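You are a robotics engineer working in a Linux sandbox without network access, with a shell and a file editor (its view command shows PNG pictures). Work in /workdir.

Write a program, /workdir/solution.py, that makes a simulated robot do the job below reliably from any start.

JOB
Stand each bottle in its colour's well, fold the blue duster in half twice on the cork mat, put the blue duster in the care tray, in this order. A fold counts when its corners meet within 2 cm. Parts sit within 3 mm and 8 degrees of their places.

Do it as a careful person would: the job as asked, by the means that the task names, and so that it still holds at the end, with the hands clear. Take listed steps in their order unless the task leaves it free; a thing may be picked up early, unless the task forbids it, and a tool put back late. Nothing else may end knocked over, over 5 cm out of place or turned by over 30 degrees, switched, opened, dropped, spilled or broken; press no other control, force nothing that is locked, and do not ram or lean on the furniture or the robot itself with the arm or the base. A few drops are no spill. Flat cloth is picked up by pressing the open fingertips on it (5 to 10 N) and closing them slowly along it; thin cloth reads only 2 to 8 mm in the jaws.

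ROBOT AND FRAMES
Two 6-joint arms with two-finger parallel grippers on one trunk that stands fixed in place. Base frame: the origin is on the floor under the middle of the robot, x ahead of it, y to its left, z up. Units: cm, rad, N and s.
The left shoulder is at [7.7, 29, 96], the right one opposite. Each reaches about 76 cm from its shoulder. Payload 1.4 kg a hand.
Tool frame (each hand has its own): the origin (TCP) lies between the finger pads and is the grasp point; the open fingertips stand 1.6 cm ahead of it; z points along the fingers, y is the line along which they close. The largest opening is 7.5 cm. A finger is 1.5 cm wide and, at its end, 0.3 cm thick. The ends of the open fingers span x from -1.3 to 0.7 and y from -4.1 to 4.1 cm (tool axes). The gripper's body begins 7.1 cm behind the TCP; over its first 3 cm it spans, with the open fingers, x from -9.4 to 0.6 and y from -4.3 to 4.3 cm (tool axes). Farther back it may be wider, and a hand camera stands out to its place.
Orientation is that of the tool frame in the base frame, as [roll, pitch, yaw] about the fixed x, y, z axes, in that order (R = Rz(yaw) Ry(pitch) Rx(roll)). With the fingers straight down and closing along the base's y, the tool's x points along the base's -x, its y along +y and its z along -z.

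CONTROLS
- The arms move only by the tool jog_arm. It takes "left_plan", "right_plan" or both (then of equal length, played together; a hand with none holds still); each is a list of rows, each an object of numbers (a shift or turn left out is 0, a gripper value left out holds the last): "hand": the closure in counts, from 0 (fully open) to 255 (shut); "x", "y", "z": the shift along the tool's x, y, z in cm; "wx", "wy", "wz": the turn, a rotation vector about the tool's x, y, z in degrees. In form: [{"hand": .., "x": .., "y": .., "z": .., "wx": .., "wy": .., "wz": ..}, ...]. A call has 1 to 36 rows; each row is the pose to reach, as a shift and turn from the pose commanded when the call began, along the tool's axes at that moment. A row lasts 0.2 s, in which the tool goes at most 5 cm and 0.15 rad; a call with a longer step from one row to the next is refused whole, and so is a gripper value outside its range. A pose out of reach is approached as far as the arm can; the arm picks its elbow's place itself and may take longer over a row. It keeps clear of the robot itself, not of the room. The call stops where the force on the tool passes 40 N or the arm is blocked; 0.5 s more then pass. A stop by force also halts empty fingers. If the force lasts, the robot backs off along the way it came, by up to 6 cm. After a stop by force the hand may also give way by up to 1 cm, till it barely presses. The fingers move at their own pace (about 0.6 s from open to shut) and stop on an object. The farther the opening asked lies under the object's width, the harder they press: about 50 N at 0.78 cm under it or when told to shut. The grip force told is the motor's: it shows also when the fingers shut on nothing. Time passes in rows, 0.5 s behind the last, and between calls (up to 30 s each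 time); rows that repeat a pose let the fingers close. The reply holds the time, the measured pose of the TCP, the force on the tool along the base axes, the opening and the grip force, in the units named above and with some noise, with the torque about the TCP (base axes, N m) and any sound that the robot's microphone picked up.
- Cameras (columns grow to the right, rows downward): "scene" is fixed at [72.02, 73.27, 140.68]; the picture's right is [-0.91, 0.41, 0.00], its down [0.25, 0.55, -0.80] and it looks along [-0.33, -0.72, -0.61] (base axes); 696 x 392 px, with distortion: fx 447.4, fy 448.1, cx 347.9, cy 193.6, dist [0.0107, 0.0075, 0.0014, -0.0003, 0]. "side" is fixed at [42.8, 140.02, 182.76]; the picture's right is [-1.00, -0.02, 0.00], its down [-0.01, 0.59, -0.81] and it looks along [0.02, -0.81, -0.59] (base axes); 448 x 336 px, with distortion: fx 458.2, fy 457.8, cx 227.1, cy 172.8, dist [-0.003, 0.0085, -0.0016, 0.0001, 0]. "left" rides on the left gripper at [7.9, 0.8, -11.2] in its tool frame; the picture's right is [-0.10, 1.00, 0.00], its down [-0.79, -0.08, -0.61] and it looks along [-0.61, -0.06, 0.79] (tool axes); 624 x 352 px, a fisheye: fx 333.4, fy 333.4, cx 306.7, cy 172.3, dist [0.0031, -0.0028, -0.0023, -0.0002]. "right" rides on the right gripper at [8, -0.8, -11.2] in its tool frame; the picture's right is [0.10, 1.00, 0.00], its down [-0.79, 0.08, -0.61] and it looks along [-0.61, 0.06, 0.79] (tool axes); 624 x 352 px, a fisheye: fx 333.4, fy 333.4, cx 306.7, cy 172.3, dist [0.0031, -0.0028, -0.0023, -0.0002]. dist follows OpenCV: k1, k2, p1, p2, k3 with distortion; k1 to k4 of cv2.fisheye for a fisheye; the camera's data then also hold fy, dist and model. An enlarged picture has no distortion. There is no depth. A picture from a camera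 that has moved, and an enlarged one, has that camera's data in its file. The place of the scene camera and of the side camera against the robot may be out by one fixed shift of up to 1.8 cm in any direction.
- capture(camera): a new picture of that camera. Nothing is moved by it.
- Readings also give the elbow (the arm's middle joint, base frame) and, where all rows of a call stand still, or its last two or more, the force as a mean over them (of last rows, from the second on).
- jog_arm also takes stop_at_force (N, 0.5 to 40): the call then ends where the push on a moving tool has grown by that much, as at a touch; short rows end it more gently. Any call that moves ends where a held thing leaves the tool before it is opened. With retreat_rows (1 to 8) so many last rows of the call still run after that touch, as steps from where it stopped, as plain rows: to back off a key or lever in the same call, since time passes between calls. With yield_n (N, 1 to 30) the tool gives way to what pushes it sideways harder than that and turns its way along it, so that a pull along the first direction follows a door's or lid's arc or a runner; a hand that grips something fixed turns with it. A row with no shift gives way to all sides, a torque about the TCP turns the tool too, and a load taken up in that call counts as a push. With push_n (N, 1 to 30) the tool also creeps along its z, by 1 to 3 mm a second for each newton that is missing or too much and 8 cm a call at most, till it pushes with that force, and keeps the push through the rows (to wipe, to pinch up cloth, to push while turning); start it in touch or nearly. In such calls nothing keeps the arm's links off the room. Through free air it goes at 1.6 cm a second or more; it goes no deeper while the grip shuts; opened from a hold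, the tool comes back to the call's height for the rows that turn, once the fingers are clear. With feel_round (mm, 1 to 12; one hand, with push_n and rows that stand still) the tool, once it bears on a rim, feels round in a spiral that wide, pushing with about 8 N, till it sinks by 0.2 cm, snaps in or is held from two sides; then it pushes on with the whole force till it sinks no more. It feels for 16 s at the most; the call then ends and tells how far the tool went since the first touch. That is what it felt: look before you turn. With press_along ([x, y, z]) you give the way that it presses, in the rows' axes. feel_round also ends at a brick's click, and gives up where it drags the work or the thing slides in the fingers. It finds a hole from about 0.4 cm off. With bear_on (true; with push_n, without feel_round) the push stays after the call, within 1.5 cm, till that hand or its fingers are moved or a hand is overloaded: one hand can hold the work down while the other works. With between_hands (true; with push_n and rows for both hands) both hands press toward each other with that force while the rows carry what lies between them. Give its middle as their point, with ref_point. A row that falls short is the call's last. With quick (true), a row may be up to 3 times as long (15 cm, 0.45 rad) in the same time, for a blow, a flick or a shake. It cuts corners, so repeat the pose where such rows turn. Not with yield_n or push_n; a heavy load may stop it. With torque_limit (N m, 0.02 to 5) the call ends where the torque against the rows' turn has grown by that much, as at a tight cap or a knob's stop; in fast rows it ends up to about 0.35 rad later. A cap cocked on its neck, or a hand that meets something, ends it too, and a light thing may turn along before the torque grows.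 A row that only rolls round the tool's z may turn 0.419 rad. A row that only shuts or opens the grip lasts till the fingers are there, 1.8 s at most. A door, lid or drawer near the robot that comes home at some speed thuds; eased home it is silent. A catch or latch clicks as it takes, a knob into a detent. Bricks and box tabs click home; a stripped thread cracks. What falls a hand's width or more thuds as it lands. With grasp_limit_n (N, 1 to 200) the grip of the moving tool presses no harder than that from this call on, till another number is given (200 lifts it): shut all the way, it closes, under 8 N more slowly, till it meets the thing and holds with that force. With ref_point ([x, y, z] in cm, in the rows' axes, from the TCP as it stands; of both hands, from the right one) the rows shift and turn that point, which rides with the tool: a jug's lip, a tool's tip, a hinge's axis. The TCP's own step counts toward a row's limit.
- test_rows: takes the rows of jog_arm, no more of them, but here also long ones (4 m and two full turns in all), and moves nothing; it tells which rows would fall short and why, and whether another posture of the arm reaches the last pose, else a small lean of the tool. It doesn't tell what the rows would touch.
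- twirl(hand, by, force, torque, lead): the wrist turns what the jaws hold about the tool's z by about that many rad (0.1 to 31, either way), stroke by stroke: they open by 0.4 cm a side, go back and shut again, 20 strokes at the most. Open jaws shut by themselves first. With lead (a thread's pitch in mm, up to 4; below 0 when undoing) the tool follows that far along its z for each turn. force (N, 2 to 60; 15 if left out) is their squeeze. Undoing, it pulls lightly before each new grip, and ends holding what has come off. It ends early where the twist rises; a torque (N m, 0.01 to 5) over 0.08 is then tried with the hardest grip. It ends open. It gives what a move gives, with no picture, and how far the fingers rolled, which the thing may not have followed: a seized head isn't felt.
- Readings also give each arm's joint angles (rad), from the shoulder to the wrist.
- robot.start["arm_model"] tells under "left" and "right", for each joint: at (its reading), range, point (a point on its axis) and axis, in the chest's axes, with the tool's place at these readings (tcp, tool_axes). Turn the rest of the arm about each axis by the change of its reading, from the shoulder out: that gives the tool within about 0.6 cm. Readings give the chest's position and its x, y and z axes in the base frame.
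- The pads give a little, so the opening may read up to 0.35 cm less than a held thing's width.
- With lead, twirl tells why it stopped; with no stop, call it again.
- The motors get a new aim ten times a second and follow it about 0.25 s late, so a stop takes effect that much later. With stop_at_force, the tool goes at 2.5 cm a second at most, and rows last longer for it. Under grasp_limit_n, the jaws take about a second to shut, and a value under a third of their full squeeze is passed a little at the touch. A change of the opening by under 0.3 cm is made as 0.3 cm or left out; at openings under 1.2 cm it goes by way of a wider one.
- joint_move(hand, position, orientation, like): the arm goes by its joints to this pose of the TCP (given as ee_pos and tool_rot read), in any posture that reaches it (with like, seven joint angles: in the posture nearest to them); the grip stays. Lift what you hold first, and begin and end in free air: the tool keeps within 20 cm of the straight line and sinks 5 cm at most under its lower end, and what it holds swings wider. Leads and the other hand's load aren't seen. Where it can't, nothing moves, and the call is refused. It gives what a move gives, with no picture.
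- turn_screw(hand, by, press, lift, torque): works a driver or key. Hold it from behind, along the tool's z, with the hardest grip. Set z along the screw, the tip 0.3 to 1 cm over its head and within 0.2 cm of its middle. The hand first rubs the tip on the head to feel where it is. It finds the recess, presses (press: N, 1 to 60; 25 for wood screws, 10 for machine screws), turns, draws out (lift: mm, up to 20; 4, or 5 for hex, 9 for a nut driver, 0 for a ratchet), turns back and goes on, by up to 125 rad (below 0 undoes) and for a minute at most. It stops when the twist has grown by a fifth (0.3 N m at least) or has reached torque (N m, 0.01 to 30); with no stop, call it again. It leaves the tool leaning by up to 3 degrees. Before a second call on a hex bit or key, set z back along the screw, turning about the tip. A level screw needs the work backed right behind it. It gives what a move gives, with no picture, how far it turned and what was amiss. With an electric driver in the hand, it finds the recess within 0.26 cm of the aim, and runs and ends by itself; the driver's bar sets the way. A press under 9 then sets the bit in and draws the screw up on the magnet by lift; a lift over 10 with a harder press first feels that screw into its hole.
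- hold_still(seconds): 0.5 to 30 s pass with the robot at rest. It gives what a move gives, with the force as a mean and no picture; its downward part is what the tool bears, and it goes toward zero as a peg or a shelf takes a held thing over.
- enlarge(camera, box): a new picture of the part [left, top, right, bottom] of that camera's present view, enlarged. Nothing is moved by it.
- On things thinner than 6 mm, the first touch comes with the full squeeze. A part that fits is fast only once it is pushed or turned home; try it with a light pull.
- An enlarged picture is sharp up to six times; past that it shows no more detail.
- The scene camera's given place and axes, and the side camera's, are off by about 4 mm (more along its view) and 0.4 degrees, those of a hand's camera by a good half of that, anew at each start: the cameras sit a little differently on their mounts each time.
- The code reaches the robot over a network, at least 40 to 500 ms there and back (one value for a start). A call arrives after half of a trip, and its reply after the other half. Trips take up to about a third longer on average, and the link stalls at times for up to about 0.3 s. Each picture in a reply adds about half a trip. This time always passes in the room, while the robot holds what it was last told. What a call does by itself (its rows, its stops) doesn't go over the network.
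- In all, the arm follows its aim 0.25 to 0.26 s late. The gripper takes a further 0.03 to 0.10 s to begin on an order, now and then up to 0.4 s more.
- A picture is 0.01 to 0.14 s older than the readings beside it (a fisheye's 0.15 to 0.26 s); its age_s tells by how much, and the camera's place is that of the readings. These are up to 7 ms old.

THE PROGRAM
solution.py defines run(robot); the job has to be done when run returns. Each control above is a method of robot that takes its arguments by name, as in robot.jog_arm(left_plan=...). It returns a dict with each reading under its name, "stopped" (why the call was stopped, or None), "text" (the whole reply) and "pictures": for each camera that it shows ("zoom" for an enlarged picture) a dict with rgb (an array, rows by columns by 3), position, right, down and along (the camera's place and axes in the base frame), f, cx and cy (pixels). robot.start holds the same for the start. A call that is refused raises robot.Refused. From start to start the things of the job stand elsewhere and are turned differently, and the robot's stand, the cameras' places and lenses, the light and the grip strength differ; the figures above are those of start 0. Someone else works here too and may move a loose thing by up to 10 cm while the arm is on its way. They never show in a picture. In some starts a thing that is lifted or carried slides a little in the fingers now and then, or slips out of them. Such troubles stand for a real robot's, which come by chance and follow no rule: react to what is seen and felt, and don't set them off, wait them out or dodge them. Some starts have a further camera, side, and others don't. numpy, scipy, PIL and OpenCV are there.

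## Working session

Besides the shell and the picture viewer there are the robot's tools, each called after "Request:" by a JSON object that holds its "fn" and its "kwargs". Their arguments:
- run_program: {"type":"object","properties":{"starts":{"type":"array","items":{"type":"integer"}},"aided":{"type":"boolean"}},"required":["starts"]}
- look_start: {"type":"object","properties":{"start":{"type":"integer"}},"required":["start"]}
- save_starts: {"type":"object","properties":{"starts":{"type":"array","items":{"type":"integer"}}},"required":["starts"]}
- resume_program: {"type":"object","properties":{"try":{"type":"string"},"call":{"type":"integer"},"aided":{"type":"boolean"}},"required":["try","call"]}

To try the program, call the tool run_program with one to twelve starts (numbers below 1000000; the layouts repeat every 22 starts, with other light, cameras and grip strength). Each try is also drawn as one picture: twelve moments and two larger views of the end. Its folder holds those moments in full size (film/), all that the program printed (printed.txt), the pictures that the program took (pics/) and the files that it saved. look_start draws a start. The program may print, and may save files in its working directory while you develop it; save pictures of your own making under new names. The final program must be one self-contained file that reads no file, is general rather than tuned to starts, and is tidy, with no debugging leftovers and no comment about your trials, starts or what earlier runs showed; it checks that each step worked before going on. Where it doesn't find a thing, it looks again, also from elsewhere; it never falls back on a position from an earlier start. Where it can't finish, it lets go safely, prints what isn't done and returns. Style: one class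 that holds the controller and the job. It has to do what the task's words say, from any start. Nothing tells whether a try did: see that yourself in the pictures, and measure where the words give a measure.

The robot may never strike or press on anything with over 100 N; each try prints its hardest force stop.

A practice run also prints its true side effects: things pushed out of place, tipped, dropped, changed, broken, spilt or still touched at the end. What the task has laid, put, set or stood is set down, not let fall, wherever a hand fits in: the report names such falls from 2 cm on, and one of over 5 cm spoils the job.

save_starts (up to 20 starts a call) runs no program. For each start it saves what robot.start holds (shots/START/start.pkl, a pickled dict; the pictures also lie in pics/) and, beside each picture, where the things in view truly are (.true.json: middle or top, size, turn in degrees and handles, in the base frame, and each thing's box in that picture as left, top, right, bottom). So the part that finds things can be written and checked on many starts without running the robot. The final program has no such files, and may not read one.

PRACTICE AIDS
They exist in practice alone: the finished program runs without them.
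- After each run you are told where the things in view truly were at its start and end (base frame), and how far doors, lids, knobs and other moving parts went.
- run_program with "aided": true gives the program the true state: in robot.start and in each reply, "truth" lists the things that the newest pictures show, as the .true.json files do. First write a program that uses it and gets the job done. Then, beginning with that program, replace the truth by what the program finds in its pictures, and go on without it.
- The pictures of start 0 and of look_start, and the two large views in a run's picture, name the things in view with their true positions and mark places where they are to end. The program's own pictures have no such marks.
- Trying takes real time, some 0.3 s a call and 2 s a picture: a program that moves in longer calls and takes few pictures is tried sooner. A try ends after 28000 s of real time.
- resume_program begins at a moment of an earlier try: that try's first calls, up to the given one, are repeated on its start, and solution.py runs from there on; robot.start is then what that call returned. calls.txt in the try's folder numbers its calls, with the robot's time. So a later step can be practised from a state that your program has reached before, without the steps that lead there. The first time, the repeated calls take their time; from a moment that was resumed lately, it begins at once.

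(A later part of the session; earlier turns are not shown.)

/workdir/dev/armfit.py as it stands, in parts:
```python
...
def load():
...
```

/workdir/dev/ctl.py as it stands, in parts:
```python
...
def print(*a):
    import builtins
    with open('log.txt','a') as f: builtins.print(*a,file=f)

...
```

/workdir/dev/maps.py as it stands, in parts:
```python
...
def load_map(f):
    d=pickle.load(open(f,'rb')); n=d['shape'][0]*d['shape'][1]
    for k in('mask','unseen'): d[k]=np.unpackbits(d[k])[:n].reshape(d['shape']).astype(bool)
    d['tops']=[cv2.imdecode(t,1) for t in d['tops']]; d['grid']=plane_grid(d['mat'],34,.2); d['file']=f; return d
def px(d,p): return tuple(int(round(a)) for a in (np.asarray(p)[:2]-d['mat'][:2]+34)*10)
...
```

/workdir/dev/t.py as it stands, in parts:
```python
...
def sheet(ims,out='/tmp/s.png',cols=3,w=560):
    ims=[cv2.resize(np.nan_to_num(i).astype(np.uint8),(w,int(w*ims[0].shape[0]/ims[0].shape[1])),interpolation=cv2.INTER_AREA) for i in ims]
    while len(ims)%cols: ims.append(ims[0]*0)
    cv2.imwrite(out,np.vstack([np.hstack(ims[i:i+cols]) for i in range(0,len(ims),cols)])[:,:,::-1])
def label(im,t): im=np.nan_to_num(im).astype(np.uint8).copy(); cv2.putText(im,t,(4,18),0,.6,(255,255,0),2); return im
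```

```bash
cd /workdir; cat src/10_geom.py | sed -n 1,400p; cat src/20_outline.py
```

```text
# ---------------------------------------------------------------- geometry

def norm(v):
    return np.linalg.norm(v, axis=-1)


def unit(v):
    v = np.asarray(v, float)
    return v / (norm(v)[..., None] + 1e-12)


def turn(vector):
    """Rotation matrix of a rotation vector."""
    return cv2.Rodrigues(np.asarray(vector, float))[0]


def turn_vector(matrix):
    return Rotation.from_matrix(matrix).as_rotvec()


def wrap(angle, period=2 * np.pi):
    return (angle + period / 2) % period - period / 2


def bearing(v):
    return np.arctan2(v[1], v[0])


def direction(angle):
    return np.array([np.cos(angle), np.sin(angle)])


def across(v):
    """A plane vector turned a quarter to the left."""
    return np.stack([-v[..., 1], v[..., 0]], -1)


def at_height(xy, z):
    xy = np.asarray(xy, float)[..., :2]
    return np.concatenate([xy, np.broadcast_to(z, xy.shape[:-1])[..., None]], -1)


def rectangle(centre, yaw, size):
    """Corners of a rectangle in the plane, counter-clockwise."""
    return centre[:2] + (SQUARE * size) @ turn(UP * yaw)[:2, :2].T


def tool_axes(heading, tilt, roll=0.0):
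    """Fingers leaning by `tilt` from straight down toward `heading`, rolled about themselves."""
    return turn(UP * heading) @ turn([0, -tilt, 0]) @ DOWN @ turn(UP * roll)


def stance_axes(stance):
    """Tool axes of a stance: the lean of the fingers along x and y, and the way the hand faces."""
    return turn([stance[1], -stance[0], 0]) @ turn(UP * stance[2]) @ DOWN


def stance_of(axes):
    lean = unit(axes[:2, 2]) * np.arccos(np.clip(-axes[2, 2], -1, 1))
    return np.r_[lean, bearing(turn([-lean[1], lean[0], 0]) @ -axes[:, 0])]


def upright(facing, lean=0.0):
    """The stance with both fingertips level that faces this way and leans that way too."""
    return np.r_[lean * direction(facing), facing]


def gaps_between(first, second):
    """For each ball of one body, its least gap to the balls of another."""
    return (norm(first[0][:, None] - second[0]) - second[1]).min(1) - first[1]


def make_row(shift=(0, 0, 0), spin=(0, 0, 0), opening=None):
    row = dict(zip(("x", "y", "z", "wx", "wy", "wz"), np.r_[shift, np.degrees(spin)].tolist()))
    if opening is not None:
        row["hand"] = int(round(255 * (1 - opening / FULL_OPENING)))
    return row


# ---------------------------------------------------------------- kinematics

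def arm_geometry(model, chest):
    """Link lengths and joint conventions of an arm, from the robot's own model."""
    used = [0, 1, 3, 4, 5, 6]
    point, axis = np.array(model["point"])[used] + chest, unit(np.array(model["axis"])[used])
    tcp, axes = np.array(model["tcp"]) + chest, np.array(model["tool_axes"]).T
    wrist = point[4] + axis[4] * ((point[5] - point[4]) @ axis[4])
    arm = SimpleNamespace(
        point=point, axis=axis, tcp=tcp, axes=Rotation.from_matrix(axes).as_matrix(),
        at=np.array(model["at"])[used], range=np.array(model["range"])[used],
        base=at_height(point[0], point[1, 2]), shoulder=norm(point[1, :2] - point[0, :2]),
        links=norm(np.diff([*point[1:4], wrist], axis=0)), hand=axes.T @ (tcp - wrist))
    arm.sign = np.sign([axis[0, 2], 1, 1, 1, axis[4] @ np.cross(axes[:, 2], axis[1]),
                        axis[5] @ axes[:, 2]])
    arm.zero = arm.at - arm.sign * link_angles(arm, tcp, axes)[0]
    return arm


def link_angles(arm, position, axes):
    """Closed-form angles of the six links for a tool pose, and the reach that is left."""
    upper, fore, last = arm.links
    wrist = position - axes @ arm.hand - arm.base
    heading = bearing(wrist)
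    cos, sin = np.cos(heading), np.sin(heading)
    x, z = (np.array([[cos, sin, 0], [-sin, cos, 0], [0, 0, 1]]) @ axes).T[::2]
    pitch = np.arctan2(z[0], z[2]) % (2 * np.pi)
    out = np.hypot(*wrist[:2]) - arm.shoulder - last * np.sin(pitch)
    rise = wrist[2] - last * np.cos(pitch)
    span = np.hypot(out, rise)
    elbow = np.arccos(np.clip((span ** 2 - upper ** 2 - fore ** 2) / (2 * upper * fore), -1, 1))
    shoulder = np.arctan2(out, rise) - np.arctan2(fore * np.sin(elbow),
                                                  upper + fore * np.cos(elbow))
    roll = np.arctan2(-x[1], (x[0] * z[2] - x[2] * z[0]))
    angles = [heading, shoulder, elbow, pitch - shoulder - elbow,
              np.arcsin(np.clip(z[1], -1, 1)), -roll]
    return np.array(angles), upper + fore - span


def inverse(arm, position, axes):
    """Joint readings for a tool pose, and how far they stay from each limit (below 0: beyond)."""
    angles, reach = link_angles(arm, position, axes)
    joints = arm.zero + arm.sign * angles
    return joints, np.append(np.minimum(joints - arm.range[:, 0], arm.range[:, 1] - joints), reach / 8)


def forward(arm, joints):
    """Tool position and axes for joint readings, and a point on each joint's axis."""
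    axes, shift, points = np.eye(3), np.zeros(3), []
    for point, axis, angle in zip(arm.point, arm.axis, joints - arm.at):
        points.append(axes @ point + shift)
        axes = axes @ turn(axis * angle)
        shift = points[-1] - axes @ point
    return axes @ arm.tcp + shift, axes @ arm.axes, np.array(points)


def arm_corners(arm, position, axes):
    """Centres and radii of the balls by which an arm meets the other one."""
    angles, wrist = link_angles(arm, position, axes)[0], position - axes @ arm.hand
    forearm = turn(UP * angles[0]) @ turn([0, angles[1] + angles[2], 0])
    pitched = forearm @ turn([0, angles[3], 0])
    frames = ((position, axes), (wrist, pitched @ turn([-angles[4], 0, 0])), (wrist, pitched),
              (wrist - arm.links[2] * pitched[:, 2], forearm))
    return (np.concatenate([origin + balls[:, :3] @ turned.T
                            for (origin, turned), balls in zip(frames, ARM_CORNERS)]),
            np.concatenate(ARM_CORNERS)[:, 3])


def true_pose(arm, error, position, axes):
    """Where the tool really is when it reads this pose."""
    joints = inverse(arm, position, axes)[0]
    read_position, read_axes, points = forward(arm, joints)
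    lever = (points[4, :2] - points[1:4, :2]) @ unit(points[4, :2] - arm.base[:2])
    sag = np.r_[0, error[6:9] * lever / [40, 25, 7], 0, 0]
    bent_position, bent_axes, _ = forward(arm, joints + error[:6] + sag)
    lean = turn(error[12:15])
    position = bent_position + position - read_position
    return (arm.base + error[9:12] + lean @ (position - arm.base),
            lean @ bent_axes @ read_axes.T @ axes)


def read_pose(arm, error, position, axes):
    """The pose that the tool reads when it really is at this one."""
    guess = position, axes
    for _ in range(3):
        real = true_pose(arm, error, *guess)
        guess = guess[0] + position - real[0], axes @ real[1].T @ guess[1]
    return guess


# ---------------------------------------------------------------- pictures

def project(view, points):
    """Pixels of world points; those behind the camera come out far off the picture."""
    local = (np.asarray(points, float) - view.position) @ view.axes
    k = view.dist
    if view.fisheye:
        radius = norm(local[..., :2]) + 1e-9
        angle = np.arctan2(radius, local[..., 2])
        flat = local[..., :2] * (angle * np.polyval([*k[3::-1], 1], angle ** 2) / radius)[..., None]
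    else:
        x, y = np.moveaxis(local[..., :2] / np.maximum(local[..., 2:], 1e-3), -1, 0).clip(-3, 3)
        square = x * x + y * y
        gain = np.polyval([k[4], k[1], k[0], 1], square)
        flat = np.stack([x * gain + 2 * k[2] * x * y + k[3] * (square + 2 * x * x),
                         y * gain + 2 * k[3] * x * y + k[2] * (square + 2 * y * y)], -1)
    return np.where(local[..., 2:] > 0.1, flat * view.focal + view.centre, -1e4)


def sight_lines(view, pixels):
    """Unit rays through pixels, in the camera's own axes."""
    flat = ((np.asarray(pixels, float) - view.centre) / view.focal).reshape(-1, 1, 2)
    undistort = cv2.fisheye.undistortPoints if view.fisheye else cv2.undistortPoints
    return unit(at_height(undistort(flat, np.eye(3), view.dist)[:, 0], 1.0))


def back_project(view, pixels, z):
    """World points at height z that are seen at these pixels."""
    rays = sight_lines(view, pixels) @ view.axes.T
    return view.position + rays * ((z - view.position[2]) / rays[:, 2])[:, None]


def sample(image, pixels):
    """Values of a float picture at a grid of pixels; NaN outside it."""
    return cv2.remap(image, pixels.astype(np.float32), None, cv2.INTER_LINEAR,
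                     borderMode=cv2.BORDER_CONSTANT, borderValue=(np.nan,) * 3)


def plane_grid(centre, half, step):
    """World x, y of the cells of a square map; the column is x and the row is y."""
    ticks = np.arange(-half, half + step / 2, step)
    return np.stack(np.meshgrid(ticks, ticks), -1) + centre[:2]


def warmth(rgb):
    """High for cork, about zero for the bench, and well below zero for the duster."""
    return (rgb[..., 0] - rgb[..., 2]) / (rgb.sum(-1) + 12)


def shows_colour(rgb, colour):
    """Which values of a white-balanced picture have this colour."""
    rgb = np.nan_to_num(rgb)
    top = rgb.max(-1) + 4
    redder, greener = (rgb[..., 0] - rgb[..., 1]) / top, (rgb[..., 1] - rgb[..., 2]) / top
    if colour == "red":
        return (redder - greener > 0.33) & (top > 35)
    if colour == "yellow":
        return (greener > 0.35) & (redder > 0.05) & (redder < greener - 0.1) & (top > 60)
    return (redder < -0.15) & (greener > 0.15) & (top > 30)


def bottle_rim(view, foot, axis):
    """Points on the outline of a bottle's foot, label and cap in a picture, and points inside."""
    offset = view.position - foot
    toward = unit(offset - axis * (offset @ axis))
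    side = np.cross(axis, toward)
    rim, inside = [], []
    for radius, (low, high) in ((BOTTLE_RADIUS - 0.02, (0.1, LABEL_SPAN[0])),
                                (BOTTLE_RADIUS, LABEL_SPAN), (CAP_RADIUS, CAP_SPAN)):
        def surface(angle, z):
            return foot + z * axis + radius * (np.cos(angle) * toward + np.sin(angle) * side)

        top_shows = radius == CAP_RADIUS and offset @ axis > high
        for angle in np.linspace(-0.9, 0.9, 7):
            for point, inward in ((surface(angle, low), axis),
                                  (surface(angle + np.pi * top_shows, high), -axis)):
                rim.append(point)
                inside.append(point + 0.1 * inward)
        grazing = np.arccos(min(radius / (offset @ toward), 1))
        for sign, z in itertools.product((-1, 1), np.arange(low + 0.3, high, 0.4)):
            rim.append(surface(sign * grazing, z))
            inside.append(rim[-1] - 0.1 * sign * side)
    return np.array(rim), np.array(inside)


def match_bottle(colour, views, feet, axis):
    """Among a grid of feet, the one where a bottle with this axis matches the pictures best, and
    its score in each of them (up to 1)."""
    scores = []
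    for view in views:
        has, offset = shows_colour(view.rgb, colour).astype(np.float32), view.position - feet
        toward = unit(offset - (offset @ axis)[..., None] * axis) * BOTTLE_RADIUS
        side = np.cross(axis, toward)

        def share(*offsets):
            return np.nan_to_num(np.mean([sample(has, project(view, feet + offset)) for offset in offsets], 0))

        label = share(*(0.75 * toward + 0.65 * k * side + z * axis for k in (-1, 1) for z in (3.0, 5.0, 6.9)))
        cap = share(*(0.35 * k * side + z * axis for k in (-1, 1) for z in (9.3, 10.6)))
        blank = share(toward + 1.5 * axis, toward + 8.0 * axis,
                      *(k * side + z * axis for k, z in ((1.4, 4), (-1.4, 4), (1, 10.5), (-1, 10.5))))
        scores.append(np.maximum(0.7 * label + 0.3 * cap - blank, 0))
    best = cv2.GaussianBlur(sum(scores), (0, 0), 1).argmax()
    return feet.reshape(-1, 3)[best], np.array([score.flat[best] for score in scores])


def ring_rim(view, centre, axis):
    """Points on both rims of a well's ring, and points inside its colour."""
    spokes = at_height(direction(np.arange(0, 2 * np.pi, 0.13)).T, 0)
    inner, outer = RING_RADII
    return (centre + np.r_[inner * spokes, outer * spokes],
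            centre + np.r_[(inner + 0.1) * spokes, (outer - 0.1) * spokes])


def blank_out(view, points):
    """Mark the part of a picture that lies between these points as unknown."""
    pixels = project(view, points.reshape(-1, 3))
    pixels = pixels[pixels[:, 0] > -1e3]
    if len(pixels) > 2:
        cv2.fillConvexPoly(view.rgb, cv2.convexHull(pixels.round().astype(np.int32)), (np.nan,) * 3)


def fit_rims(colour, views, rims, origin, axis, spread):
    """Fit a bottle or a ring to pictures; `spread` is the doubt in x, y, z and its lean.

    Returns its origin, its axis and the share of its rims that fits."""
    def placed(x):
        spin, pivot = turn(x[3:] * spread[3]), BOTTLE_GRASP_HEIGHT * axis
        return origin + x[:3] * spread[:3] + pivot - spin @ pivot, spin

    def misfit(x):
        base, spin = placed(x)
        return np.concatenate([x] + [
            np.arcsinh(((project(view, base + rim @ spin.T) - pixels) * inward).sum(1) / 0.7)
            for view, rim, pixels, inward in seen])

    x = np.zeros(6)
    for reach, sought in ((0.9, colour), (0.5, colour), (0.4, None), (0.25, None), (0.15, None)):
        base, spin = placed(x)
        seen, count = [], 0
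        for view in views:
            rim, inside = rims(view, base, spin @ axis)
            pixels_per_cm = view.focal[0] / norm(view.position - rim.mean(0))
            found, pixels, inward = rim_edges(view, sought, rim, inside,
                                              max(2.0, reach * pixels_per_cm))
            seen.append((view, (rim[found] - base) @ spin, pixels[found], inward[found]))
            count += len(rim)
        fit = least_squares(misfit, x, max_nfev=15)
        x = fit.x
    base, spin = placed(x)
    return base, spin @ axis, (abs(fit.fun[6:]) < 1.5).sum() / count


def rim_edges(view, colour, rim, inside, reach):
    """Edges near rim points, of a colour or else of any kind: which were found, the pixels and
    the ways along which they were sought."""
    pixels = project(view, rim)
    inward = unit(project(view, inside) - pixels)
    steps = np.arange(-reach - 2, reach + 2.1, 0.5)
    strips = sum(sample(view.rgb, (pixels + k * across(inward))[:, None]
                        + steps[:, None] * inward[:, None]) for k in (-1, 0, 1)) / 3
    contrast = np.nan_to_num(norm(strips[:, 6:-2] ** 0.5 - strips[:, 2:-6] ** 0.5))
    if colour:
        has = shows_colour(strips, colour)
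        contrast *= has[:, 8:] & ~has[:, :-8]
    best = (contrast * np.exp(-(steps[4:-4] / reach) ** 2 / 2)).argmax(1)
    peak = contrast[np.arange(len(rim)), best]
    weight = np.maximum(contrast - 0.7 * peak[:, None], 0)
    weight *= abs(steps[4:-4] - steps[4:-4][best, None]) < 2.1
    shift = weight @ steps[4:-4] / (weight.sum(1) + 1e-9)
    return peak > 1.0, pixels + shift[:, None] * inward, inward


def mat_edge_rays(view, corners, reach):
    """Rays to the mat's rim, sought within `reach` pixels of where it is expected.

    Returns the rays in the camera's axes and, for each, the two ends of its edge."""
    image = cv2.GaussianBlur(view.rgb, (0, 0), 0.8)
    steps = np.arange(-reach - 5, reach + 5.1, 0.5)
    found, ends = [], []
    for side in range(4):
        first, second = corners[side], corners[(side + 1) % 4]
        inward = at_height(across(unit(second - first)), 0)
        points = first + np.linspace(0.03, 0.97, 36)[:, None] * (second - first)
        pixels = project(view, points)
        normal = across(unit(project(view, points + 0.1 * unit(second - first)) - pixels))
        normal *= np.sign(((project(view, points + 0.1 * inward) - pixels) * normal).sum(1))[:, None]
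        strips = np.nan_to_num(sample(image, pixels[:, None] + steps[:, None] * normal[:, None]))
        warm, light = warmth(strips), strips.sum(-1)
        outer, inner = np.s_[:, :-14], np.s_[:, 14:]
        ratio = light[outer] / (light[inner] + 1)
        plausible = ((light[inner] > 100) & (ratio > 0.6) & (ratio < 1.7)
                     & (abs(warm[outer]) < 0.13) & (warm[inner] > 0.1) & (warm[inner] < 0.4))
        rise = (warm[inner] - warm[outer]) * plausible
        for row, best in enumerate(rise.argmax(1)):
            if rise[row, best] > 0.11 and 3 <= best < rise.shape[1] - 3:
                window = np.s_[best - 3:best + 18]
                slope = np.diff(warm[row, window])
                slope = np.maximum(slope - 0.2 * slope.max(), 0)
                shift = slope @ (steps[window][1:] - 0.25) / slope.sum()
                found.append(pixels[row] + shift * normal[row])
                flank_shows = (view.position - first) @ inward < 0
                ends.append(np.array([first, second]) - UP * MAT_THICKNESS * flank_shows / 2)
    if len(found) < 12:
        return None
    return sight_lines(view, found), np.array(ends)


def edge_misfit(position, axes, rays, ends):
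    """How far rays pass from their edges, in thousandths of a rad."""
    planes = unit(np.cross(ends[:, 0] - position, ends[:, 1] - position))
    return 1000 * ((rays @ axes.T) * planes).sum(1)


# ---------------------------------------------------------------- the duster's outline

def make_map(grid, mask, unseen, views):
    """The duster seen from above: its area, outline and the corners of that outline."""
    depth = MAP_STEP * ndimage.gaussian_filter(
        ndimage.distance_transform_edt(mask) - ndimage.distance_transform_edt(~mask), 1)

    def depth_at(points):
        cells = np.moveaxis((points - grid[0, 0])[..., ::-1] / MAP_STEP, -1, 0)
        return ndimage.map_coordinates(depth, cells.reshape(2, -1), order=1,
                                       mode="nearest").reshape(cells.shape[1:])

    contour = max(cv2.findContours(mask.astype(np.uint8), cv2.RETR_EXTERNAL,
                                   cv2.CHAIN_APPROX_NONE)[0], key=len)
    outline = grid[0, 0] + MAP_STEP * contour[::-1, 0]
    ahead, behind = (np.roll(outline, steps, 0) - outline for steps in (-11, 11))
    angles = np.arctan2((across(ahead) * behind).sum(1), (ahead * behind).sum(1)) % (2 * np.pi)
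    angles = ndimage.gaussian_filter1d(angles, 1.5, mode="wrap")
    sharpest = angles == ndimage.minimum_filter1d(angles, 21, mode="wrap")
    hidden = unseen & (abs(depth + 0.7) < 0.25)
    cut_off = ndimage.uniform_filter(1.0 * hidden, 15)[contour[::-1, 0, 1], contour[::-1, 0, 0]] > 0.06
    return SimpleNamespace(
        grid=grid, mask=mask, views=views, depth_at=depth_at, outline=outline, angles=angles,
        tips=np.flatnonzero(sharpest & (angles < 2.6) & ~cut_off), middle=grid[mask].mean(0),
        area=mask.sum() * MAP_STEP ** 2, hidden=hidden.sum() * MAP_STEP ** 2 / 0.5)


def scoop(rim, inward, bite=3.25, width=4.2, facing=None):
    """A pinch at the rim: one finger holds the cloth down, the other comes from the bare mat."""
    return SimpleNamespace(anchor=rim + bite * inward, inward=inward, width=width, facing=facing, slide=1.0)


def spot_at_tip(duster, tip):
    """A pinch along the middle of a tip of the outline."""
    point = duster.outline[tip]
    near = duster.grid[duster.mask & (norm(duster.grid - point) < 5)]
    return scoop(point, unit(near.mean(0) - point), 3.0)


def tips_by(duster, cost):
    """The tips of the outline, in the order of a cost of their places and of their bluntness."""
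    costs = cost(duster.outline[duster.tips]) + 4 * np.maximum(duster.angles[duster.tips] - 1.8, 0)
    return [tip for tip_cost, tip in sorted(zip(costs, duster.tips)) if tip_cost < costs.min() + 6]


def fit_corner(votes, grid, guess, inward, radius=4.5, reach=2.0):
    """Fit a square corner to a map of votes, near a guess of its place and its bisector.

    Returns its place, its bisector and the share of the cells round it that disagree."""
    cells = plane_grid(np.zeros(2), radius, MAP_STEP)
    disc = (norm(cells) <= radius).astype(np.float32)
    seen = cv2.filter2D(abs(votes), -1, disc, borderType=cv2.BORDER_CONSTANT)
    near = (norm(grid - guess) < reach) & (ndimage.uniform_filter(abs(votes), 13) > 0.8)
    best = SimpleNamespace(place=guess, inward=inward, wrong=1.0)
    for angle in bearing(inward) + np.radians(np.arange(-21, 22, 3)) if near.any() else ():
        depth = np.minimum(cells @ direction(angle + np.pi / 4), cells @ direction(angle - np.pi / 4))
        wedge = disc * np.clip(depth / 0.15, -1, 1).astype(np.float32)
        wrong = (1 - cv2.filter2D(votes, -1, wedge, borderType=cv2.BORDER_CONSTANT)[near] / seen[near]) / 2
        if wrong.min() < best.wrong:
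            best = SimpleNamespace(place=grid[near][wrong.argmin()], inward=direction(angle),
                                   wrong=wrong.min())
    return best


def corner_of(duster, guess, inward, radius=4.5):
    """The square corner of the duster's outline that is near a guess, as fit_corner gives it."""
    grid = plane_grid(guess, 7, MAP_STEP)
    return fit_corner(np.sign(duster.depth_at(grid)).astype(np.float32), grid, guess, inward, radius)


def clean_edge(duster):
    """The left and right corner of a whole, flat edge that faces the robot, or None."""
    corners = [corner_of(duster, duster.outline[tip], spot_at_tip(duster, tip).inward)
               for tip in duster.tips]
    for left, right in itertools.permutations(corners, 2):
        edge, wrong = left.place - right.place, max(left.wrong, right.wrong)
        ahead = -across(unit(edge))
        askew = max(abs(wrap(bearing(corner.inward) - bearing(ahead) + side * np.pi / 4))
                    for corner, side in ((left, 1), (right, -1)))
        if (ahead[0] > 0.7 and askew < 0.26 and wrong < 0.035
                and np.ptp(duster.outline @ ahead) > 0.65 * DUSTER_SIDE
                and DUSTER_SIDE - 3.4 + 60 * wrong < norm(edge) < DUSTER_SIDE + 1):
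            return {"left": left, "right": right}
    return None


def box_of(duster):
    """The rectangle round the duster: its near right corner, its sides' ways and their lengths."""
    angle = wrap(np.radians(cv2.minAreaRect(duster.outline.astype(np.float32))[2]), np.pi / 2)
    ways = np.array([direction(angle), across(direction(angle))])
    low, high = np.percentile(duster.outline @ ways.T, [8, 92], axis=0)
    return SimpleNamespace(corner=low @ ways, ahead=ways[0], left=ways[1], size=high - low,
                           filled=duster.area / np.prod(high - low))
```

```bash
cd /workdir; cat > /tmp/a55.py <<'E'
import sys,pickle,glob; sys.path.insert(0,'/workdir/dev')
from job import *
np.set_printoptions(precision=1,suppress=True,linewidth=220)
R=[]
for f in sorted(glob.glob('runs/055_*/recs.pkl')):
    for r in pickle.load(open(f,'rb')): r['run']=f.split('/')[1]; R.append(r)
print(len(R))
import collections
print(collections.Counter((r['name'],max([t for t in('before','drawn','hover','placed','done') if t in r],key=('before','drawn','hover','placed','done').index)) for r in R))
rows=[]
for r in R:
    if 'done' not in r or r['name'][0]!='A': continue
    m,a,al=r['frame']; F=np.c_[a,al]
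    for i,side in enumerate((1,-1)):
        t,l=r['top'][i],r['low'][i]
        def loc(p): return np.r_[(p[:2]-m)@F*[1,side],p[2]-r['mat'][2]]
        o=dict(run=r['run'][9:],name=r['name'],h=i)
        for tag in('drawn','hover','placed'):
            o[tag+'tip']=loc(r[tag]['tips'][i]); o[tag+'top']=loc(r[tag]['k'][t]); o[tag+'low']=loc(r[tag]['k'][l])
        o['top']=loc(r['done']['k'][t]); o['low']=loc(r['done']['k'][l]); o['w']=r['placed']['w'][i]
        rows.append(o)
pickle.dump((R,rows),open('/tmp/r55.pkl','wb'))
for o in sorted(rows,key=lambda o:o['name'])[::2]:
    print(o['run'],o['name'],o['h'],'drawn tip',o['drawntip'],'c',o['drawntop']-o['drawntip'],'low',o['drawnlow'],'| placed tip',o['placedtip'],'c',o['placedtop']-o['placedtip'],'| top',o['top'],'low',o['low'],o['w'])
E
python3 /tmp/a55.py
```

```text
92
Counter({('A2', 'done'): 14, ('A3', 'done'): 14, ('A5', 'done'): 13, ('A1', 'done'): 13, ('A4', 'done'): 12, ('B1', 'done'): 12, ('B2', 'before'): 8, ('B1', 'before'): 2, ('B2', 'done'): 2, ('A4', 'drawn'): 1, ('B1', 'drawn'): 1})
0 A1 0 drawn tip [25.3 14.8  3.1] c [-1.2 -0.5  1.3] low [ 0.  14.3  1.2] | placed tip [-1.8 13.4  1.5] c [-0.3 -0.1  1.8] | top [-6.2 12.6  0.1] low [-0.5 14.5  0.3] 0.19
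1 A1 0 drawn tip [23.2 13.3  3.5] c [-0.3 -0.6  0.8] low [-0.  14.6  1.2] | placed tip [-1.9 12.9  1.4] c [-0.2 -0.   1. ] | top [-3.6 13.8  0.6] low [-0.4 14.7  0.5] 0.22
10 A1 0 drawn tip [23.6 12.7  3.1] c [-0.3 -0.9  0.5] low [-0.  14.7  0.4] | placed tip [-1.8 13.2  1.4] c [-0.6 -0.8  0.4] | top [-3.7 13.7  0.1] low [-0.9 14.7  0.2] 0.26
13 A1 0 drawn tip [23.8 12.8  3.2] c [-0.4 -1.   0.5] low [-0.  14.8  0.3] | placed tip [-1.8 13.4  1.2] c [-0.6 -0.6  0.4] | top [-4.  13.8  0.1] low [-0.7 14.8  0.1] 0.17
13 A1 0 drawn tip [24.3 14.   3.7] c [-0.   0.1  1.1] low [ 0.  14.3  0.1] | placed tip [-1.8 13.2  1.3] c [0.3 0.1 1.2] | top [-3.9 14.5  0.4] low [ 0.7 14.6  0.1] 0.17
15 A1 0 drawn tip [25.4 13.1  3.1] c [-0.3  0.   1.2] low [ 0.  14.2  0.1] | placed tip [-1.9 12.5  1.5] c [0.5 0.5 1.4] | top [-3.8 14.2  1.2] low [ 0.  14.6  0.1] 0.17
16 A1 0 drawn tip [27.9 15.4  3.5] c [-0.2 -0.4  0.3] low [ 0.  14.5 -0.1] | placed tip [-2.  13.2  1.2] c [ 0.1 -0.3  0.2] | top [-3.9 12.9  0.5] low [ 1.8 14.3  0.1] 0.17
2 A1 0 drawn tip [26.4 14.3  3.5] c [-0.5 -0.1 -0.1] low [-0.  14.3  0.1] | placed tip [-1.9 13.1  1.3] c [-0.3 -0.2  0.3] | top [-4.6 13.7  0.7] low [ 0.8 14.5  0.1] 0.15
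2 A1 0 drawn tip [21.7 12.   3.8] c [-1.5 -1.8  0. ] low [-0.  14.3  0.5] | placed tip [-1.8 13.   1.4] c [-1.8 -1.5  0.4] | top [-5.2 12.4  0.1] low [-1.  14.3  0.1] 0.21
6 A1 0 drawn tip [21.8 13.6  3.1] c [-0.2  0.   0.3] low [ 0.  14.8  0.1] | placed tip [-1.9 13.2  1.3] c [ 0.  -0.   0.2] | top [-3.3 13.5  0.1] low [-0.1 14.8  0.1] 0.28
7 A1 0 drawn tip [19.7 11.   3.5] c [ 0.7 -0.4  1.7] low [-0.  14.6  0.6] | placed tip [-2.1 13.4  1.1] c [-0.6 -0.5  0. ] | top [-3.2 13.4  0.1] low [-1.3 14.5  0.3] 0.15
8 A1 0 drawn tip [25.4 12.4  3.1] c [-0.6 -0.5  1.1] low [-0.  14.7  0.6] | placed tip [-2.  13.2  1.5] c [-0.3 -0.   1.2] | top [-4.  14.1  0.7] low [-1.3 14.5  0.4] 0.2
9 A1 0 drawn tip [25.  12.9  3.6] c [-0.5 -0.6  0.8] low [ 0.  14.1  0.1] | placed tip [-1.9 12.7  1.2] c [-0.3 -0.2  0.8] | top [-4.3 14.2  0.4] low [-0.3 14.1  0.1] 0.18
0 A2 0 drawn tip [26.8 14.3  2.8] c [-0.2 -0.3  0.4] low [-0.  14.1  1.1] | placed tip [-1.3 13.5  2.6] c [ 0.1 -0.1  0.4] | top [-2.5 13.3  3.2] low [ 0.3 14.7  0.4] 0.15
0 A2 0 drawn tip [21.8 13.7  3.3] c [-2.  -1.4 -0. ] low [ 0.  14.5  1.2] | placed tip [-0.8 12.9  2.8] c [-2.1 -0.4  0.1] | top [-4.3 12.2  0.1] low [-0.5 14.5  0.4] 0.18
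1 A2 0 drawn tip [23.3 13.2  3.5] c [-0.2 -0.5  0.8] low [ 0.  14.8  1. ] | placed tip [-1.1 12.9  2.6] c [-0.4 -0.3  0.9] | top [-3.3 13.6  0.6] low [-0.3 14.8  0.4] 0.23
10 A2 0 drawn tip [23.5 11.7  3.4] c [-0.2 -0.7  0.4] low [ 0.  14.8  0.4] | placed tip [-0.9 12.3  2.7] c [-0.4 -0.3  0.5] | top [-3.1 13.4  0.1] low [-0.8 14.8  0.2] 0.23
13 A2 0 drawn tip [23.5 13.   3.1] c [-0.2 -0.5  0.3] low [-0.  14.8  0.9] | placed tip [-1.2 13.1  2.7] c [-0.2 -0.3  0.2] | top [-3.  13.7  0.1] low [-0.3 14.7  0.7] 0.17
13 A2 0 drawn tip [23.9 14.   3.4] c [-0.2 -0.1  1.8] low [-0.  14.4  0.1] | placed tip [-1.  13.3  2.7] c [ 0.1 -0.2  1.8] | top [-4.5 14.   0.3] low [ 0.3 14.8  0.1] 0.17
15 A2 0 drawn tip [24.4 13.5  3.3] c [-0.7 -0.2  1.9] low [ 0.  14.4  0.1] | placed tip [-1.2 12.9  2.6] c [ 0.  -0.   1.8] | top [-4.2 14.4  0.6] low [ 0.5 14.4  0.1] 0.18
16 A2 0 drawn tip [24.9 12.7  3.5] c [-0.1 -0.3  0.2] low [ 0.  14.6  0.1] | placed tip [-1.4 12.3  2.6] c [ 0.1 -0.4  0.2] | top [-4.4 13.5 -0.2] low [ 0.1 14.7  0.1] 0.17
2 A2 0 drawn tip [25.4 13.6  3.6] c [-0.6 -0.4 -0.4] low [-0.  14.5  0.1] | placed tip [-1.3 12.8  2.6] c [-0.5 -0.1 -0.2] | top [-3.6 14.6  0.1] low [ 0.4 14.6  0.1] 0.17
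2 A2 0 drawn tip [23.9 13.4  3.3] c [-0.8 -1.3  0.2] low [-0.  14.5  0.4] | placed tip [-1.1 13.   2.7] c [-1.2 -1.   0.2] | top [-3.4 12.8  0.1] low [-0.  14.5  0.1] 0.25
6 A2 0 drawn tip [22.3 12.6  3.2] c [ 0.3  0.4 -0.2] low [-0.  14.8  0.1] | placed tip [-1.  12.9  2.8] c [ 0.5  0.5 -0.3] | top [-1.8 14.1  0.2] low [-0.  14.8  0.1] 0.24
7 A2 0 drawn tip [22.3 13.5  3.1] c [1.3 0.1 2.6] low [ 0.  14.5  0.7] | placed tip [-0.7 13.2  2.6] c [-0.3 -0.   0.2] | top [-3.7 14.3  0.3] low [ 0.1 14.4  0.1] 0.15
7 A2 0 drawn tip [19.3 11.3  3.8] c [ 0.3 -0.6  1.6] low [ 0.  14.7  0.5] | placed tip [-0.8 13.2  2.7] c [-1.  -0.7  0.1] | top [-3.  13.2  0.1] low [-1.  14.6  0.5] 0.15
9 A2 0 drawn tip [25.3 13.1  3.3] c [-0.3 -0.5  0.5] low [ 0.  14.3  0.1] | placed tip [-1.2 13.1  2.7] c [-0.4 -0.1  0.3] | top [-4.2 14.9  0.1] low [-0.1 14.4  0.1] 0.18
0 A3 0 drawn tip [25.7 13.6  3.6] c [-1.9 -0.5  2.5] low [-0.  14.6  0.7] | placed tip [-1.4 13.3  2.6] c [ 1.1 -0.4  3.7] | top [ 0.8 14.1  0.6] low [-0.1 15.1  0.1] 0.18
0 A3 0 drawn tip [23.5 12.6  3.6] c [-0.6 -0.6  0.3] low [ 0.  14.5  1.1] | placed tip [-1.2 12.8  3. ] c [-0.1 -0.1  0.1] | top [-3.5 14.5  0.1] low [ 0.1 15.2  0.5] 0.22
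1 A3 0 drawn tip [24.7 13.   3.2] c [-0.1 -0.1  0.8] low [ 0.  14.9  1. ] | placed tip [-1.4 12.8  2.4] c [ 0.4 -0.3  0.8] | top [-3.2 13.8  0.7] low [-0.4 14.8  0.5] 0.2
10 A3 0 drawn tip [23.9 13.2  3.4] c [-0.8 -1.3  0.5] low [ 0.  14.8  0.4] | placed tip [-1.4 13.4  2.4] c [-0.8 -1.3  0.8] | top [-4.1 13.3  0.1] low [-0.2 14.7  0.1] 0.26
13 A3 0 drawn tip [23.7 13.1  3.5] c [-0.2 -0.6  0.3] low [-0.  14.7  0.6] | placed tip [-1.5 12.7  2.1] c [ 0.1 -0.5  0.7] | top [-3.5 13.4  0.1] low [-0.2 14.7  0.2] 0.2
15 A3 0 drawn tip [24.1 13.8  3.2] c [-0.7  0.   1.7] low [-0.  14.3  0.1] | placed tip [-1.3 13.4  2.5] c [ 0.9 -0.8  1.5] | top [-4.1 14.8  0.7] low [ 0.5 14.4  0.1] 0.17
16 A3 0 drawn tip [24.  13.5  3.6] c [-0.2 -0.5 -0.1] low [ 0.  14.8  0.1] | placed tip [-1.5 12.9  2.3] c [ 0.  -0.4  0.1] | top [-3.1 14.7 -0.2] low [-0.2 15.   0.1] 0.17
19 A3 0 drawn tip [21.4 15.5  3.4] c [ 2.4 -0.2  3.5] low [-0.  14.5  1.4] | placed tip [-1.4 13.3  2.1] c [-0.2 -0.2  0.2] | top [-4.1 13.7  0.1] low [ 1.7 14.   0.7] 0.17
2 A3 0 drawn tip [25.3 13.2  3.8] c [-0.3 -0.1 -0.2] low [ 0.  14.5  0.1] | placed tip [-1.4 12.4  2.4] c [-0.3 -0.1  0. ] | top [-3.6 14.4  0.1] low [ 0.9 14.5  0.1] 0.17
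2 A3 0 drawn tip [24.  13.   3.4] c [-0.9 -1.3 -0.4] low [-0.  14.6  0.4] | placed tip [-1.4 13.3  2.3] c [-1.2 -0.9  0.1] | top [-3.4 13.1  0.1] low [-0.3 14.6  0.1] 0.23
6 A3 0 drawn tip [21.8 13.   3.2] c [-1.  -1.4 -0.1] low [ 0.  14.8  0.4] | placed tip [-1.6 13.3  2.3] c [-0.8 -1.3  0.6] | top [-3.8 13.1  0.1] low [-0.7 14.9  0.3] 0.21
7 A3 0 drawn tip [22.5 13.8  3.3] c [ 0.8 -0.   2.2] low [ 0.  14.6  0.9] | placed tip [-1.  13.1  2.5] c [-0.1 -0.2  0.2] | top [-4.2 13.3  0.5] low [ 0.9 14.4  0.2] 0.11
7 A3 0 drawn tip [17.8  9.4  3. ] c [ 2.1 -0.   5. ] low [ 0.  14.7  0.5] | placed tip [-0.9 13.8  2.8] c [-0.7 -1.   0.8] | top [-4.6 13.2  0.1] low [-3.  14.6  0.3] 0.19
9 A3 0 drawn tip [27.5 13.7  3.5] c [-0.1 -0.   0.2] low [ 0.  14.3  0.1] | placed tip [-1.6 12.7  2.4] c [0.1 0.2 0.2] | top [-4.1 14.4  0.3] low [ 0.3 14.4  0.1] 0.15
0 A4 0 drawn tip [27.4 14.2  3.5] c [0.2 1.2 0.1] low [-0.  14.7  0.8] | placed tip [-1.1 13.2  2.8] c [ 1.   1.1 -0. ] | top [ 0.4 14.3  0.5] low [-0.1 14.9  0.4] 0.16
1 A4 0 drawn tip [22.9 13.2  3.4] c [-0.1 -0.1  0.8] low [-0.  14.8  1. ] | placed tip [-1.3 12.4  2.6] c [0.2 0.3 1. ] | top [-3.3 13.6  0.5] low [ 0.1 14.8  0.5] 0.22
10 A4 0 drawn tip [26.6 14.4  3.5] c [0.1 0.2 1.4] low [-0.  14.2  0.1] | placed tip [-1.  13.1  3. ] c [0.4 0.4 1.2] | top [-4.1 14.2  0.1] low [ 0.3 14.6  0.1] 0.2
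10 A4 0 drawn tip [21.2 12.1  3.5] c [-0.4 -1.3  0.5] low [-0.  14.8  0.4] | placed tip [-1.  13.1  3. ] c [-0.8 -0.9  0.7] | top [-4.  13.1  0.1] low [-0.4 14.9  0.1] 0.2
13 A4 0 drawn tip [23.4 12.7  3. ] c [-0.2 -0.6 -0.1] low [ 0.  14.7  0.7] | placed tip [-1.2 13.2  3. ] c [-0.1 -0.3  0. ] | top [-3.7 13.4  0.1] low [-1.2 14.6  0.2] 0.2
15 A4 0 drawn tip [25.2 13.6  3.4] c [-0.8 -0.6  0.8] low [-0.  14.4  0.1] | placed tip [-1.  13.2  2.6] c [-0.2 -0.2  1.1] | top [-3.  14.6  1.5] low [ 0.6 14.4  0.1] 0.17
2 A4 0 drawn tip [24.1 13.9  3.9] c [-0.3 -0.3 -0.1] low [ 0.  14.5  0.1] | placed tip [-1.1 13.1  2.8] c [-0.4 -0.1 -0. ] | top [-3.  14.3  0.4] low [ 0.4 14.6  0.1] 0.19
2 A4 0 drawn tip [24.  13.   3.6] c [-0.9 -1.3 -0.3] low [-0.  14.6  0.2] | placed tip [-1.  13.2  2.7] c [-1.4 -1.2  0. ] | top [-3.5 12.3  0.1] low [-0.2 14.6  0.1] 0.27
6 A4 0 drawn tip [24.4 14.3  3.2] c [-0.  -0.3  0.1] low [ 0.  14.8  0.4] | placed tip [-1.  13.3  2.9] c [0.3 0.  0.1] | top [-2.6 12.9  0.1] low [ 0.4 14.8  0.4] 0.28
7 A4 0 drawn tip [22.7 13.6  3.3] c [0.2 0.  1.4] low [ 0.  14.6  0.9] | placed tip [-0.5 13.   3. ] c [-0.1 -0.2  0.3] | top [-3.9 13.7  0.2] low [ 0.6 14.5  0.2] 0.11
7 A4 0 drawn tip [20.2  9.7  2.7] c [1.9 0.8 4.5] low [-0.  14.6  0.5] | placed tip [-0.8 13.1  2.9] c [-0.1  0.1  0.9] | top [-3.  14.2  0.1] low [-1.3 14.6  0.2] 0.19
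9 A4 0 drawn tip [26.7 14.5  3.2] c [-0.3 -0.3  0. ] low [-0.  14.3  0.1] | placed tip [-1.  13.7  2.9] c [-0.4 -0.1  0.1] | top [-4.3 14.6  0.6] low [ 0.3 14.4  0.1] 0.15
0 A5 0 drawn tip [27.3 12.7  4. ] c [0.1 1.4 0.6] low [ 0.  14.6  0.7] | placed tip [-1.3 12.3  3.1] c [1.  1.8 0.9] | top [-1.7 14.8  1.5] low [-0.6 14.7  0.6] 0.19
1 A5 0 drawn tip [23.9 14.4  3.4] c [-0.7 -0.1  1.8] low [ 0.  14.1  0.6] | placed tip [-1.3 12.9  3. ] c [-0.8  0.5  1.7] | top [-3.5 14.6  1. ] low [ 1.3 13.8  0.6] 0.16
10 A5 0 drawn tip [24.8 13.3  3.4] c [-0.1 -0.4  0.2] low [-0.  14.4  0.1] | placed tip [-1.1 13.3  2.9] c [-0.2 -0.2  0.1] | top [-3.4 14.8  0.1] low [-0.3 14.4  0.1] 0.23
10 A5 0 drawn tip [23.9 12.7  3.3] c [-0.5 -0.8  0.4] low [-0.  14.8  0.3] | placed tip [-1.1 13.7  3.1] c [-1.  -0.6  0.6] | top [-3.5 14.1  0.1] low [-0.4 14.8  0.1] 0.26
13 A5 0 drawn tip [23.8 13.1  3.4] c [-0.1 -0.5  0.4] low [ 0.  14.8  0.9] | placed tip [-1.4 13.1  3.1] c [-0.4 -0.2  0.2] | top [-3.6 13.2  0.1] low [-0.1 14.7  0.5] 0.2
15 A5 0 drawn tip [24.8 17.   3.4] c [-0.4 -0.1  1.4] low [-0.  14.   0.1] | placed tip [-1.5 13.2  3.3] c [-0.2  0.7  1. ] | top [-4.6 13.8  0.1] low [ 2.5 13.3  0.1] 0.17
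15 A5 0 drawn tip [23.9 13.8  3.1] c [-0.5 -0.4  1. ] low [ 0.  14.4  0.1] | placed tip [-1.7 13.8  3. ] c [-0.4  0.3  0.9] | top [-4.5 14.1  0.5] low [ 0.1 14.4  0.1] 0.17
19 A5 0 drawn tip [20.2 15.5  3.9] c [0.1 0.3 1.9] low [ 0.  13.8  1.8] | placed tip [-1.2 13.3  2.7] c [-0.2  0.6  1.3] | top [-2.8 14.7  0.5] low [ 0.4 15.1  0.7] 0.17
2 A5 0 drawn tip [23.2 12.7  3.9] c [-1.3 -1.4  1.3] low [ 0.  14.4  0.1] | placed tip [-1.5 13.   2.5] c [-2.  -0.6  1.6] | top [-4.1 14.4  2.1] low [-0.1 14.5  0.1] 0.17
6 A5 0 drawn tip [23.6 13.7  3.3] c [-0.3 -0.8  0.4] low [ 0.  14.9  0.5] | placed tip [-1.2 13.5  3.2] c [-0.4 -0.3 -0.1] | top [-3.1 13.3  0.1] low [-0.2 14.7  0.4] 0.23
7 A5 0 drawn tip [22.8 13.6  3.8] c [-0.   0.1  1.2] low [-0.  14.6  0.9] | placed tip [-1.1 12.8  3. ] c [-0.3 -0.   0.2] | top [-4.4 13.5  0.1] low [ 0.9 14.4  0.2] 0.15
8 A5 0 drawn tip [27.5 14.2  3.6] c [-0.7 -0.2  0.3] low [-0.  14.4  0.5] | placed tip [-1.4 13.1  3.3] c [-0.6 -0.1  0.1] | top [-4.6 14.  -0.2] low [ 0.6 14.4  0.5] 0.12
9 A5 0 drawn tip [26.1 15.1  3.6] c [-0.1  0.5  1.3] low [-0.  14.5  0.1] | placed tip [-1.5 13.5  3.2] c [0.1 1.  0.9] | top [-4.  14.6  1.3] low [ 1.6 14.2  0.1] 0.18
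```

```bash
cd /workdir; cat > /tmp/b55.py <<'E'
import sys,pickle,glob; sys.path.insert(0,'/workdir/dev')
from job import *
np.set_printoptions(precision=2,suppress=True,linewidth=220)
R,rows=pickle.load(open('/tmp/r55.pkl','rb'))
def st(a): a=np.array(a); return f'med {np.median(a,0)} sd {a.std(0)} mad {1.48*np.median(abs(a-np.median(a,0)),0)}'
for nm in('A1','A2','A3','A4','A5'):
  for h in(0,1):
    q=[o for o in rows if o['name']==nm and o['h']==h]
    print(nm,h,len(q),'top-tip',st([(o['top']-o['placedtip'])[:2] for o in q]),'z',np.mean([o['top'][2] for o in q]).round(2))
for h in(0,1):
    q=[o for o in rows if o['h']==h]
    print('low done',st([o['low'] for o in q]));print('low hover',st([o['hoverlow'] for o in q])); print('low done-hover',st([o['low']-o['hoverlow'] for o in q]));print('low done-placed',st([o['low']-o['placedlow'] for o in q]))
    print('in hand',st([o['placedtop']-o['placedtip'] for o in q]))
    X=np.array([[1,*(o['placedtop']-o['placedtip']),o['w'],o['drawntip'][0]] for o in q]); Y=np.array([(o['top']-o['placedtip'])[:2] for o in q])
    print(np.corrcoef(X[:,1:].T,Y.T)[-2:,:-2])
E
python3 /tmp/b55.py; cat dev/maps.py; cat dev/t.py
```

```text
A1 0 13 top-tip med [-2.    0.47] sd [0.83 0.74] mad [0.55 0.7 ] z 0.39
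A1 1 13 top-tip med [-1.74  1.03] sd [0.65 0.43] mad [0.43 0.26] z 0.32
A2 0 14 top-tip med [-2.26  0.9 ] sd [0.78 0.79] mad [1.07 0.71] z 0.41
A2 1 14 top-tip med [-2.08  1.08] sd [1.44 0.69] mad [1.16 0.72] z 0.36
A3 0 14 top-tip med [-2.27  0.74] sd [1.31 0.83] mad [0.59 1.28] z 0.24
A3 1 14 top-tip med [-2.45  1.  ] sd [1.16 0.73] mad [0.88 0.66] z 0.62
A4 0 12 top-tip med [-2.34  1.02] sd [1.23 0.71] mad [0.84 0.35] z 0.36
A4 1 12 top-tip med [-2.54  0.82] sd [1.11 0.94] mad [0.52 1.08] z 0.51
A5 0 13 top-tip med [-2.38  0.93] sd [0.74 0.7 ] mad [0.68 0.85] z 0.56
A5 1 13 top-tip med [-2.48  0.49] sd [0.98 0.86] mad [0.31 1.1 ] z 0.31
low done med [-0.09 14.61  0.1 ] sd [0.83 0.29 0.19] mad [0.6  0.27 0.  ]
low hover med [ 0.   14.51  0.5 ] sd [0.87 0.33 0.43] mad [0.59 0.33 0.59]
low done-hover med [-0.1   0.01 -0.2 ] sd [0.18 0.24 0.3 ] mad [0.15 0.12 0.3 ]
low done-placed med [ 0.   0.  -0.1] sd [0.1  0.09 0.25] mad [0.01 0.   0.15]
in hand med [-0.25 -0.17  0.39] sd [0.62 0.56 0.67] mad [0.47 0.29 0.52]
[[ 0.48  0.28  0.15  0.16  0.19]
 [ 0.48  0.57  0.17 -0.28  0.35]]
low done med [-0.15 14.58  0.1 ] sd [0.81 0.23 0.2 ] mad [0.67 0.24 0.  ]
low hover med [ 0.  14.5  0.1] sd [0.81 0.25 0.38] mad [0.75 0.24 0.15]
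low done-hover med [-0.09  0.02  0.  ] sd [0.23 0.14 0.26] mad [0.14 0.11 0.  ]
low done-placed med [0. 0. 0.] sd [0.09 0.07 0.18] mad [0.   0.01 0.  ]
in hand med [-0.27 -0.24 -0.04] sd [0.74 0.48 0.76] mad [0.48 0.36 0.71]
[[ 0.4   0.37 -0.13 -0.08  0.22]
 [ 0.59  0.52  0.11  0.17  0.11]]
from t import *
def load_map(f):
    d=pickle.load(open(f,'rb')); n=d['shape'][0]*d['shape'][1]
    for k in('mask','unseen'): d[k]=np.unpackbits(d[k])[:n].reshape(d['shape']).astype(bool)
    d['tops']=[cv2.imdecode(t,1) for t in d['tops']]; d['grid']=plane_grid(d['mat'],34,.2); d['file']=f; return d
def px(d,p): return tuple(int(round(a)) for a in (np.asarray(p)[:2]-d['mat'][:2]+34)*10)
def show(im,crop=90): return np.ascontiguousarray(im[crop:-crop,crop:-crop].transpose(1,0,2)[::-1,::-1])
def draw(d,k=0,outline=True,extra=None,crop=90):
    im=np.clip(d['tops'][k]*1.35,0,255).astype(np.uint8)
    if outline:
        for c in cv2.findContours(d['mask'].astype(np.uint8),cv2.RETR_EXTERNAL,cv2.CHAIN_APPROX_NONE)[0]: cv2.polylines(im,[c*2],True,(255,255,255),1)
    if d['corners'] is not None:
        for p,col in zip(d['corners'],((255,0,0),(0,255,0),(255,255,0),(255,0,255))): cv2.circle(im,px(d,p),4,col,-1)
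    for h,p in d.get('spots',{}).items():
        cv2.line(im,px(d,p['place']-p['inward']*p['width']/2),px(d,p['place']+p['inward']*p['width']/2),(0,0,0) if h=='left' else (255,128,0),3)
    if extra: extra(d,im)
    return label(show(im,crop),d['file'].split('/')[-2].split('_')[1].replace('start','s')+' '+d['file'][-7:-4]+' '+str((d['truth'] or {}).get('lies_open','')))
if __name__=='__main__':
    fs=sorted(sum([glob.glob(f'/workdir/runs/{p}*/map*.pkl') for p in sys.argv[1].split(',')],[])); cols=int(sys.argv[2]); ks=[int(k) for k in (sys.argv[3] if len(sys.argv)>3 else '0').split(',')]
    sheet([draw(d,k,outline=len(sys.argv)<5) for d in map(load_map,fs) for k in ks],cols=cols,w=min(500,1600//cols))
import sys,pickle,json,time,glob,os; sys.path.insert(0,'/workdir/dev')
from job import *
np.set_printoptions(precision=2,suppress=True,linewidth=200)
def start(s): return pickle.load(open(f'/workdir/shots/{s}/start.pkl','rb'))
def truth(s):
    T={}
    for c in('scene','side','right','left'):
        for t in json.load(open(f'/workdir/shots/{s}/pics/000_{c}.true.json'))['things']: T.setdefault(t['name'],{}).update(t)
    return T
def pic(fn):
    d=json.load(open(fn[:-4]+'.json')); d['rgb']=cv2.imread(fn)[:,:,::-1].copy(); return d
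def sheet(ims,out='/tmp/s.png',cols=3,w=560):
    ims=[cv2.resize(np.nan_to_num(i).astype(np.uint8),(w,int(w*ims[0].shape[0]/ims[0].shape[1])),interpolation=cv2.INTER_AREA) for i in ims]
    while len(ims)%cols: ims.append(ims[0]*0)
    cv2.imwrite(out,np.vstack([np.hstack(ims[i:i+cols]) for i in range(0,len(ims),cols)])[:,:,::-1])
def label(im,t): im=np.nan_to_num(im).astype(np.uint8).copy(); cv2.putText(im,t,(4,18),0,.6,(255,255,0),2); return im
```

```bash
cd /workdir; cat > /tmp/c55.py <<'E'
import sys; sys.path.insert(0,'/workdir/dev')
from maps import *
R,rows=pickle.load(open('/tmp/r55.pkl','rb'))
q=[r for r in R if 'done' in r and r['name'] in('A1','A5')][::2][:12]
ims=[]
for r in q:
    d=load_map(f"runs/{r['run']}/{r['done_map']}")
    im=np.clip(d['tops'][-1]*1.5,0,255).astype(np.uint8)
    for p,col in zip(d['corners'],((255,0,0),(0,255,0),(255,255,0),(255,0,255))): cv2.circle(im,px(d,p),2,col,-1)
    c=px(d,d['corners'].mean(0)+[6,0,0]); im=im[c[1]-180:c[1]+180,c[0]-120:c[0]+120]
    ims.append(label(np.ascontiguousarray(im.transpose(1,0,2)[::-1,::-1]),r['run'][9:]+r['name']))
sheet(ims,cols=3,w=520)
E
python3 /tmp/c55.py
```

```text
(no output)
```

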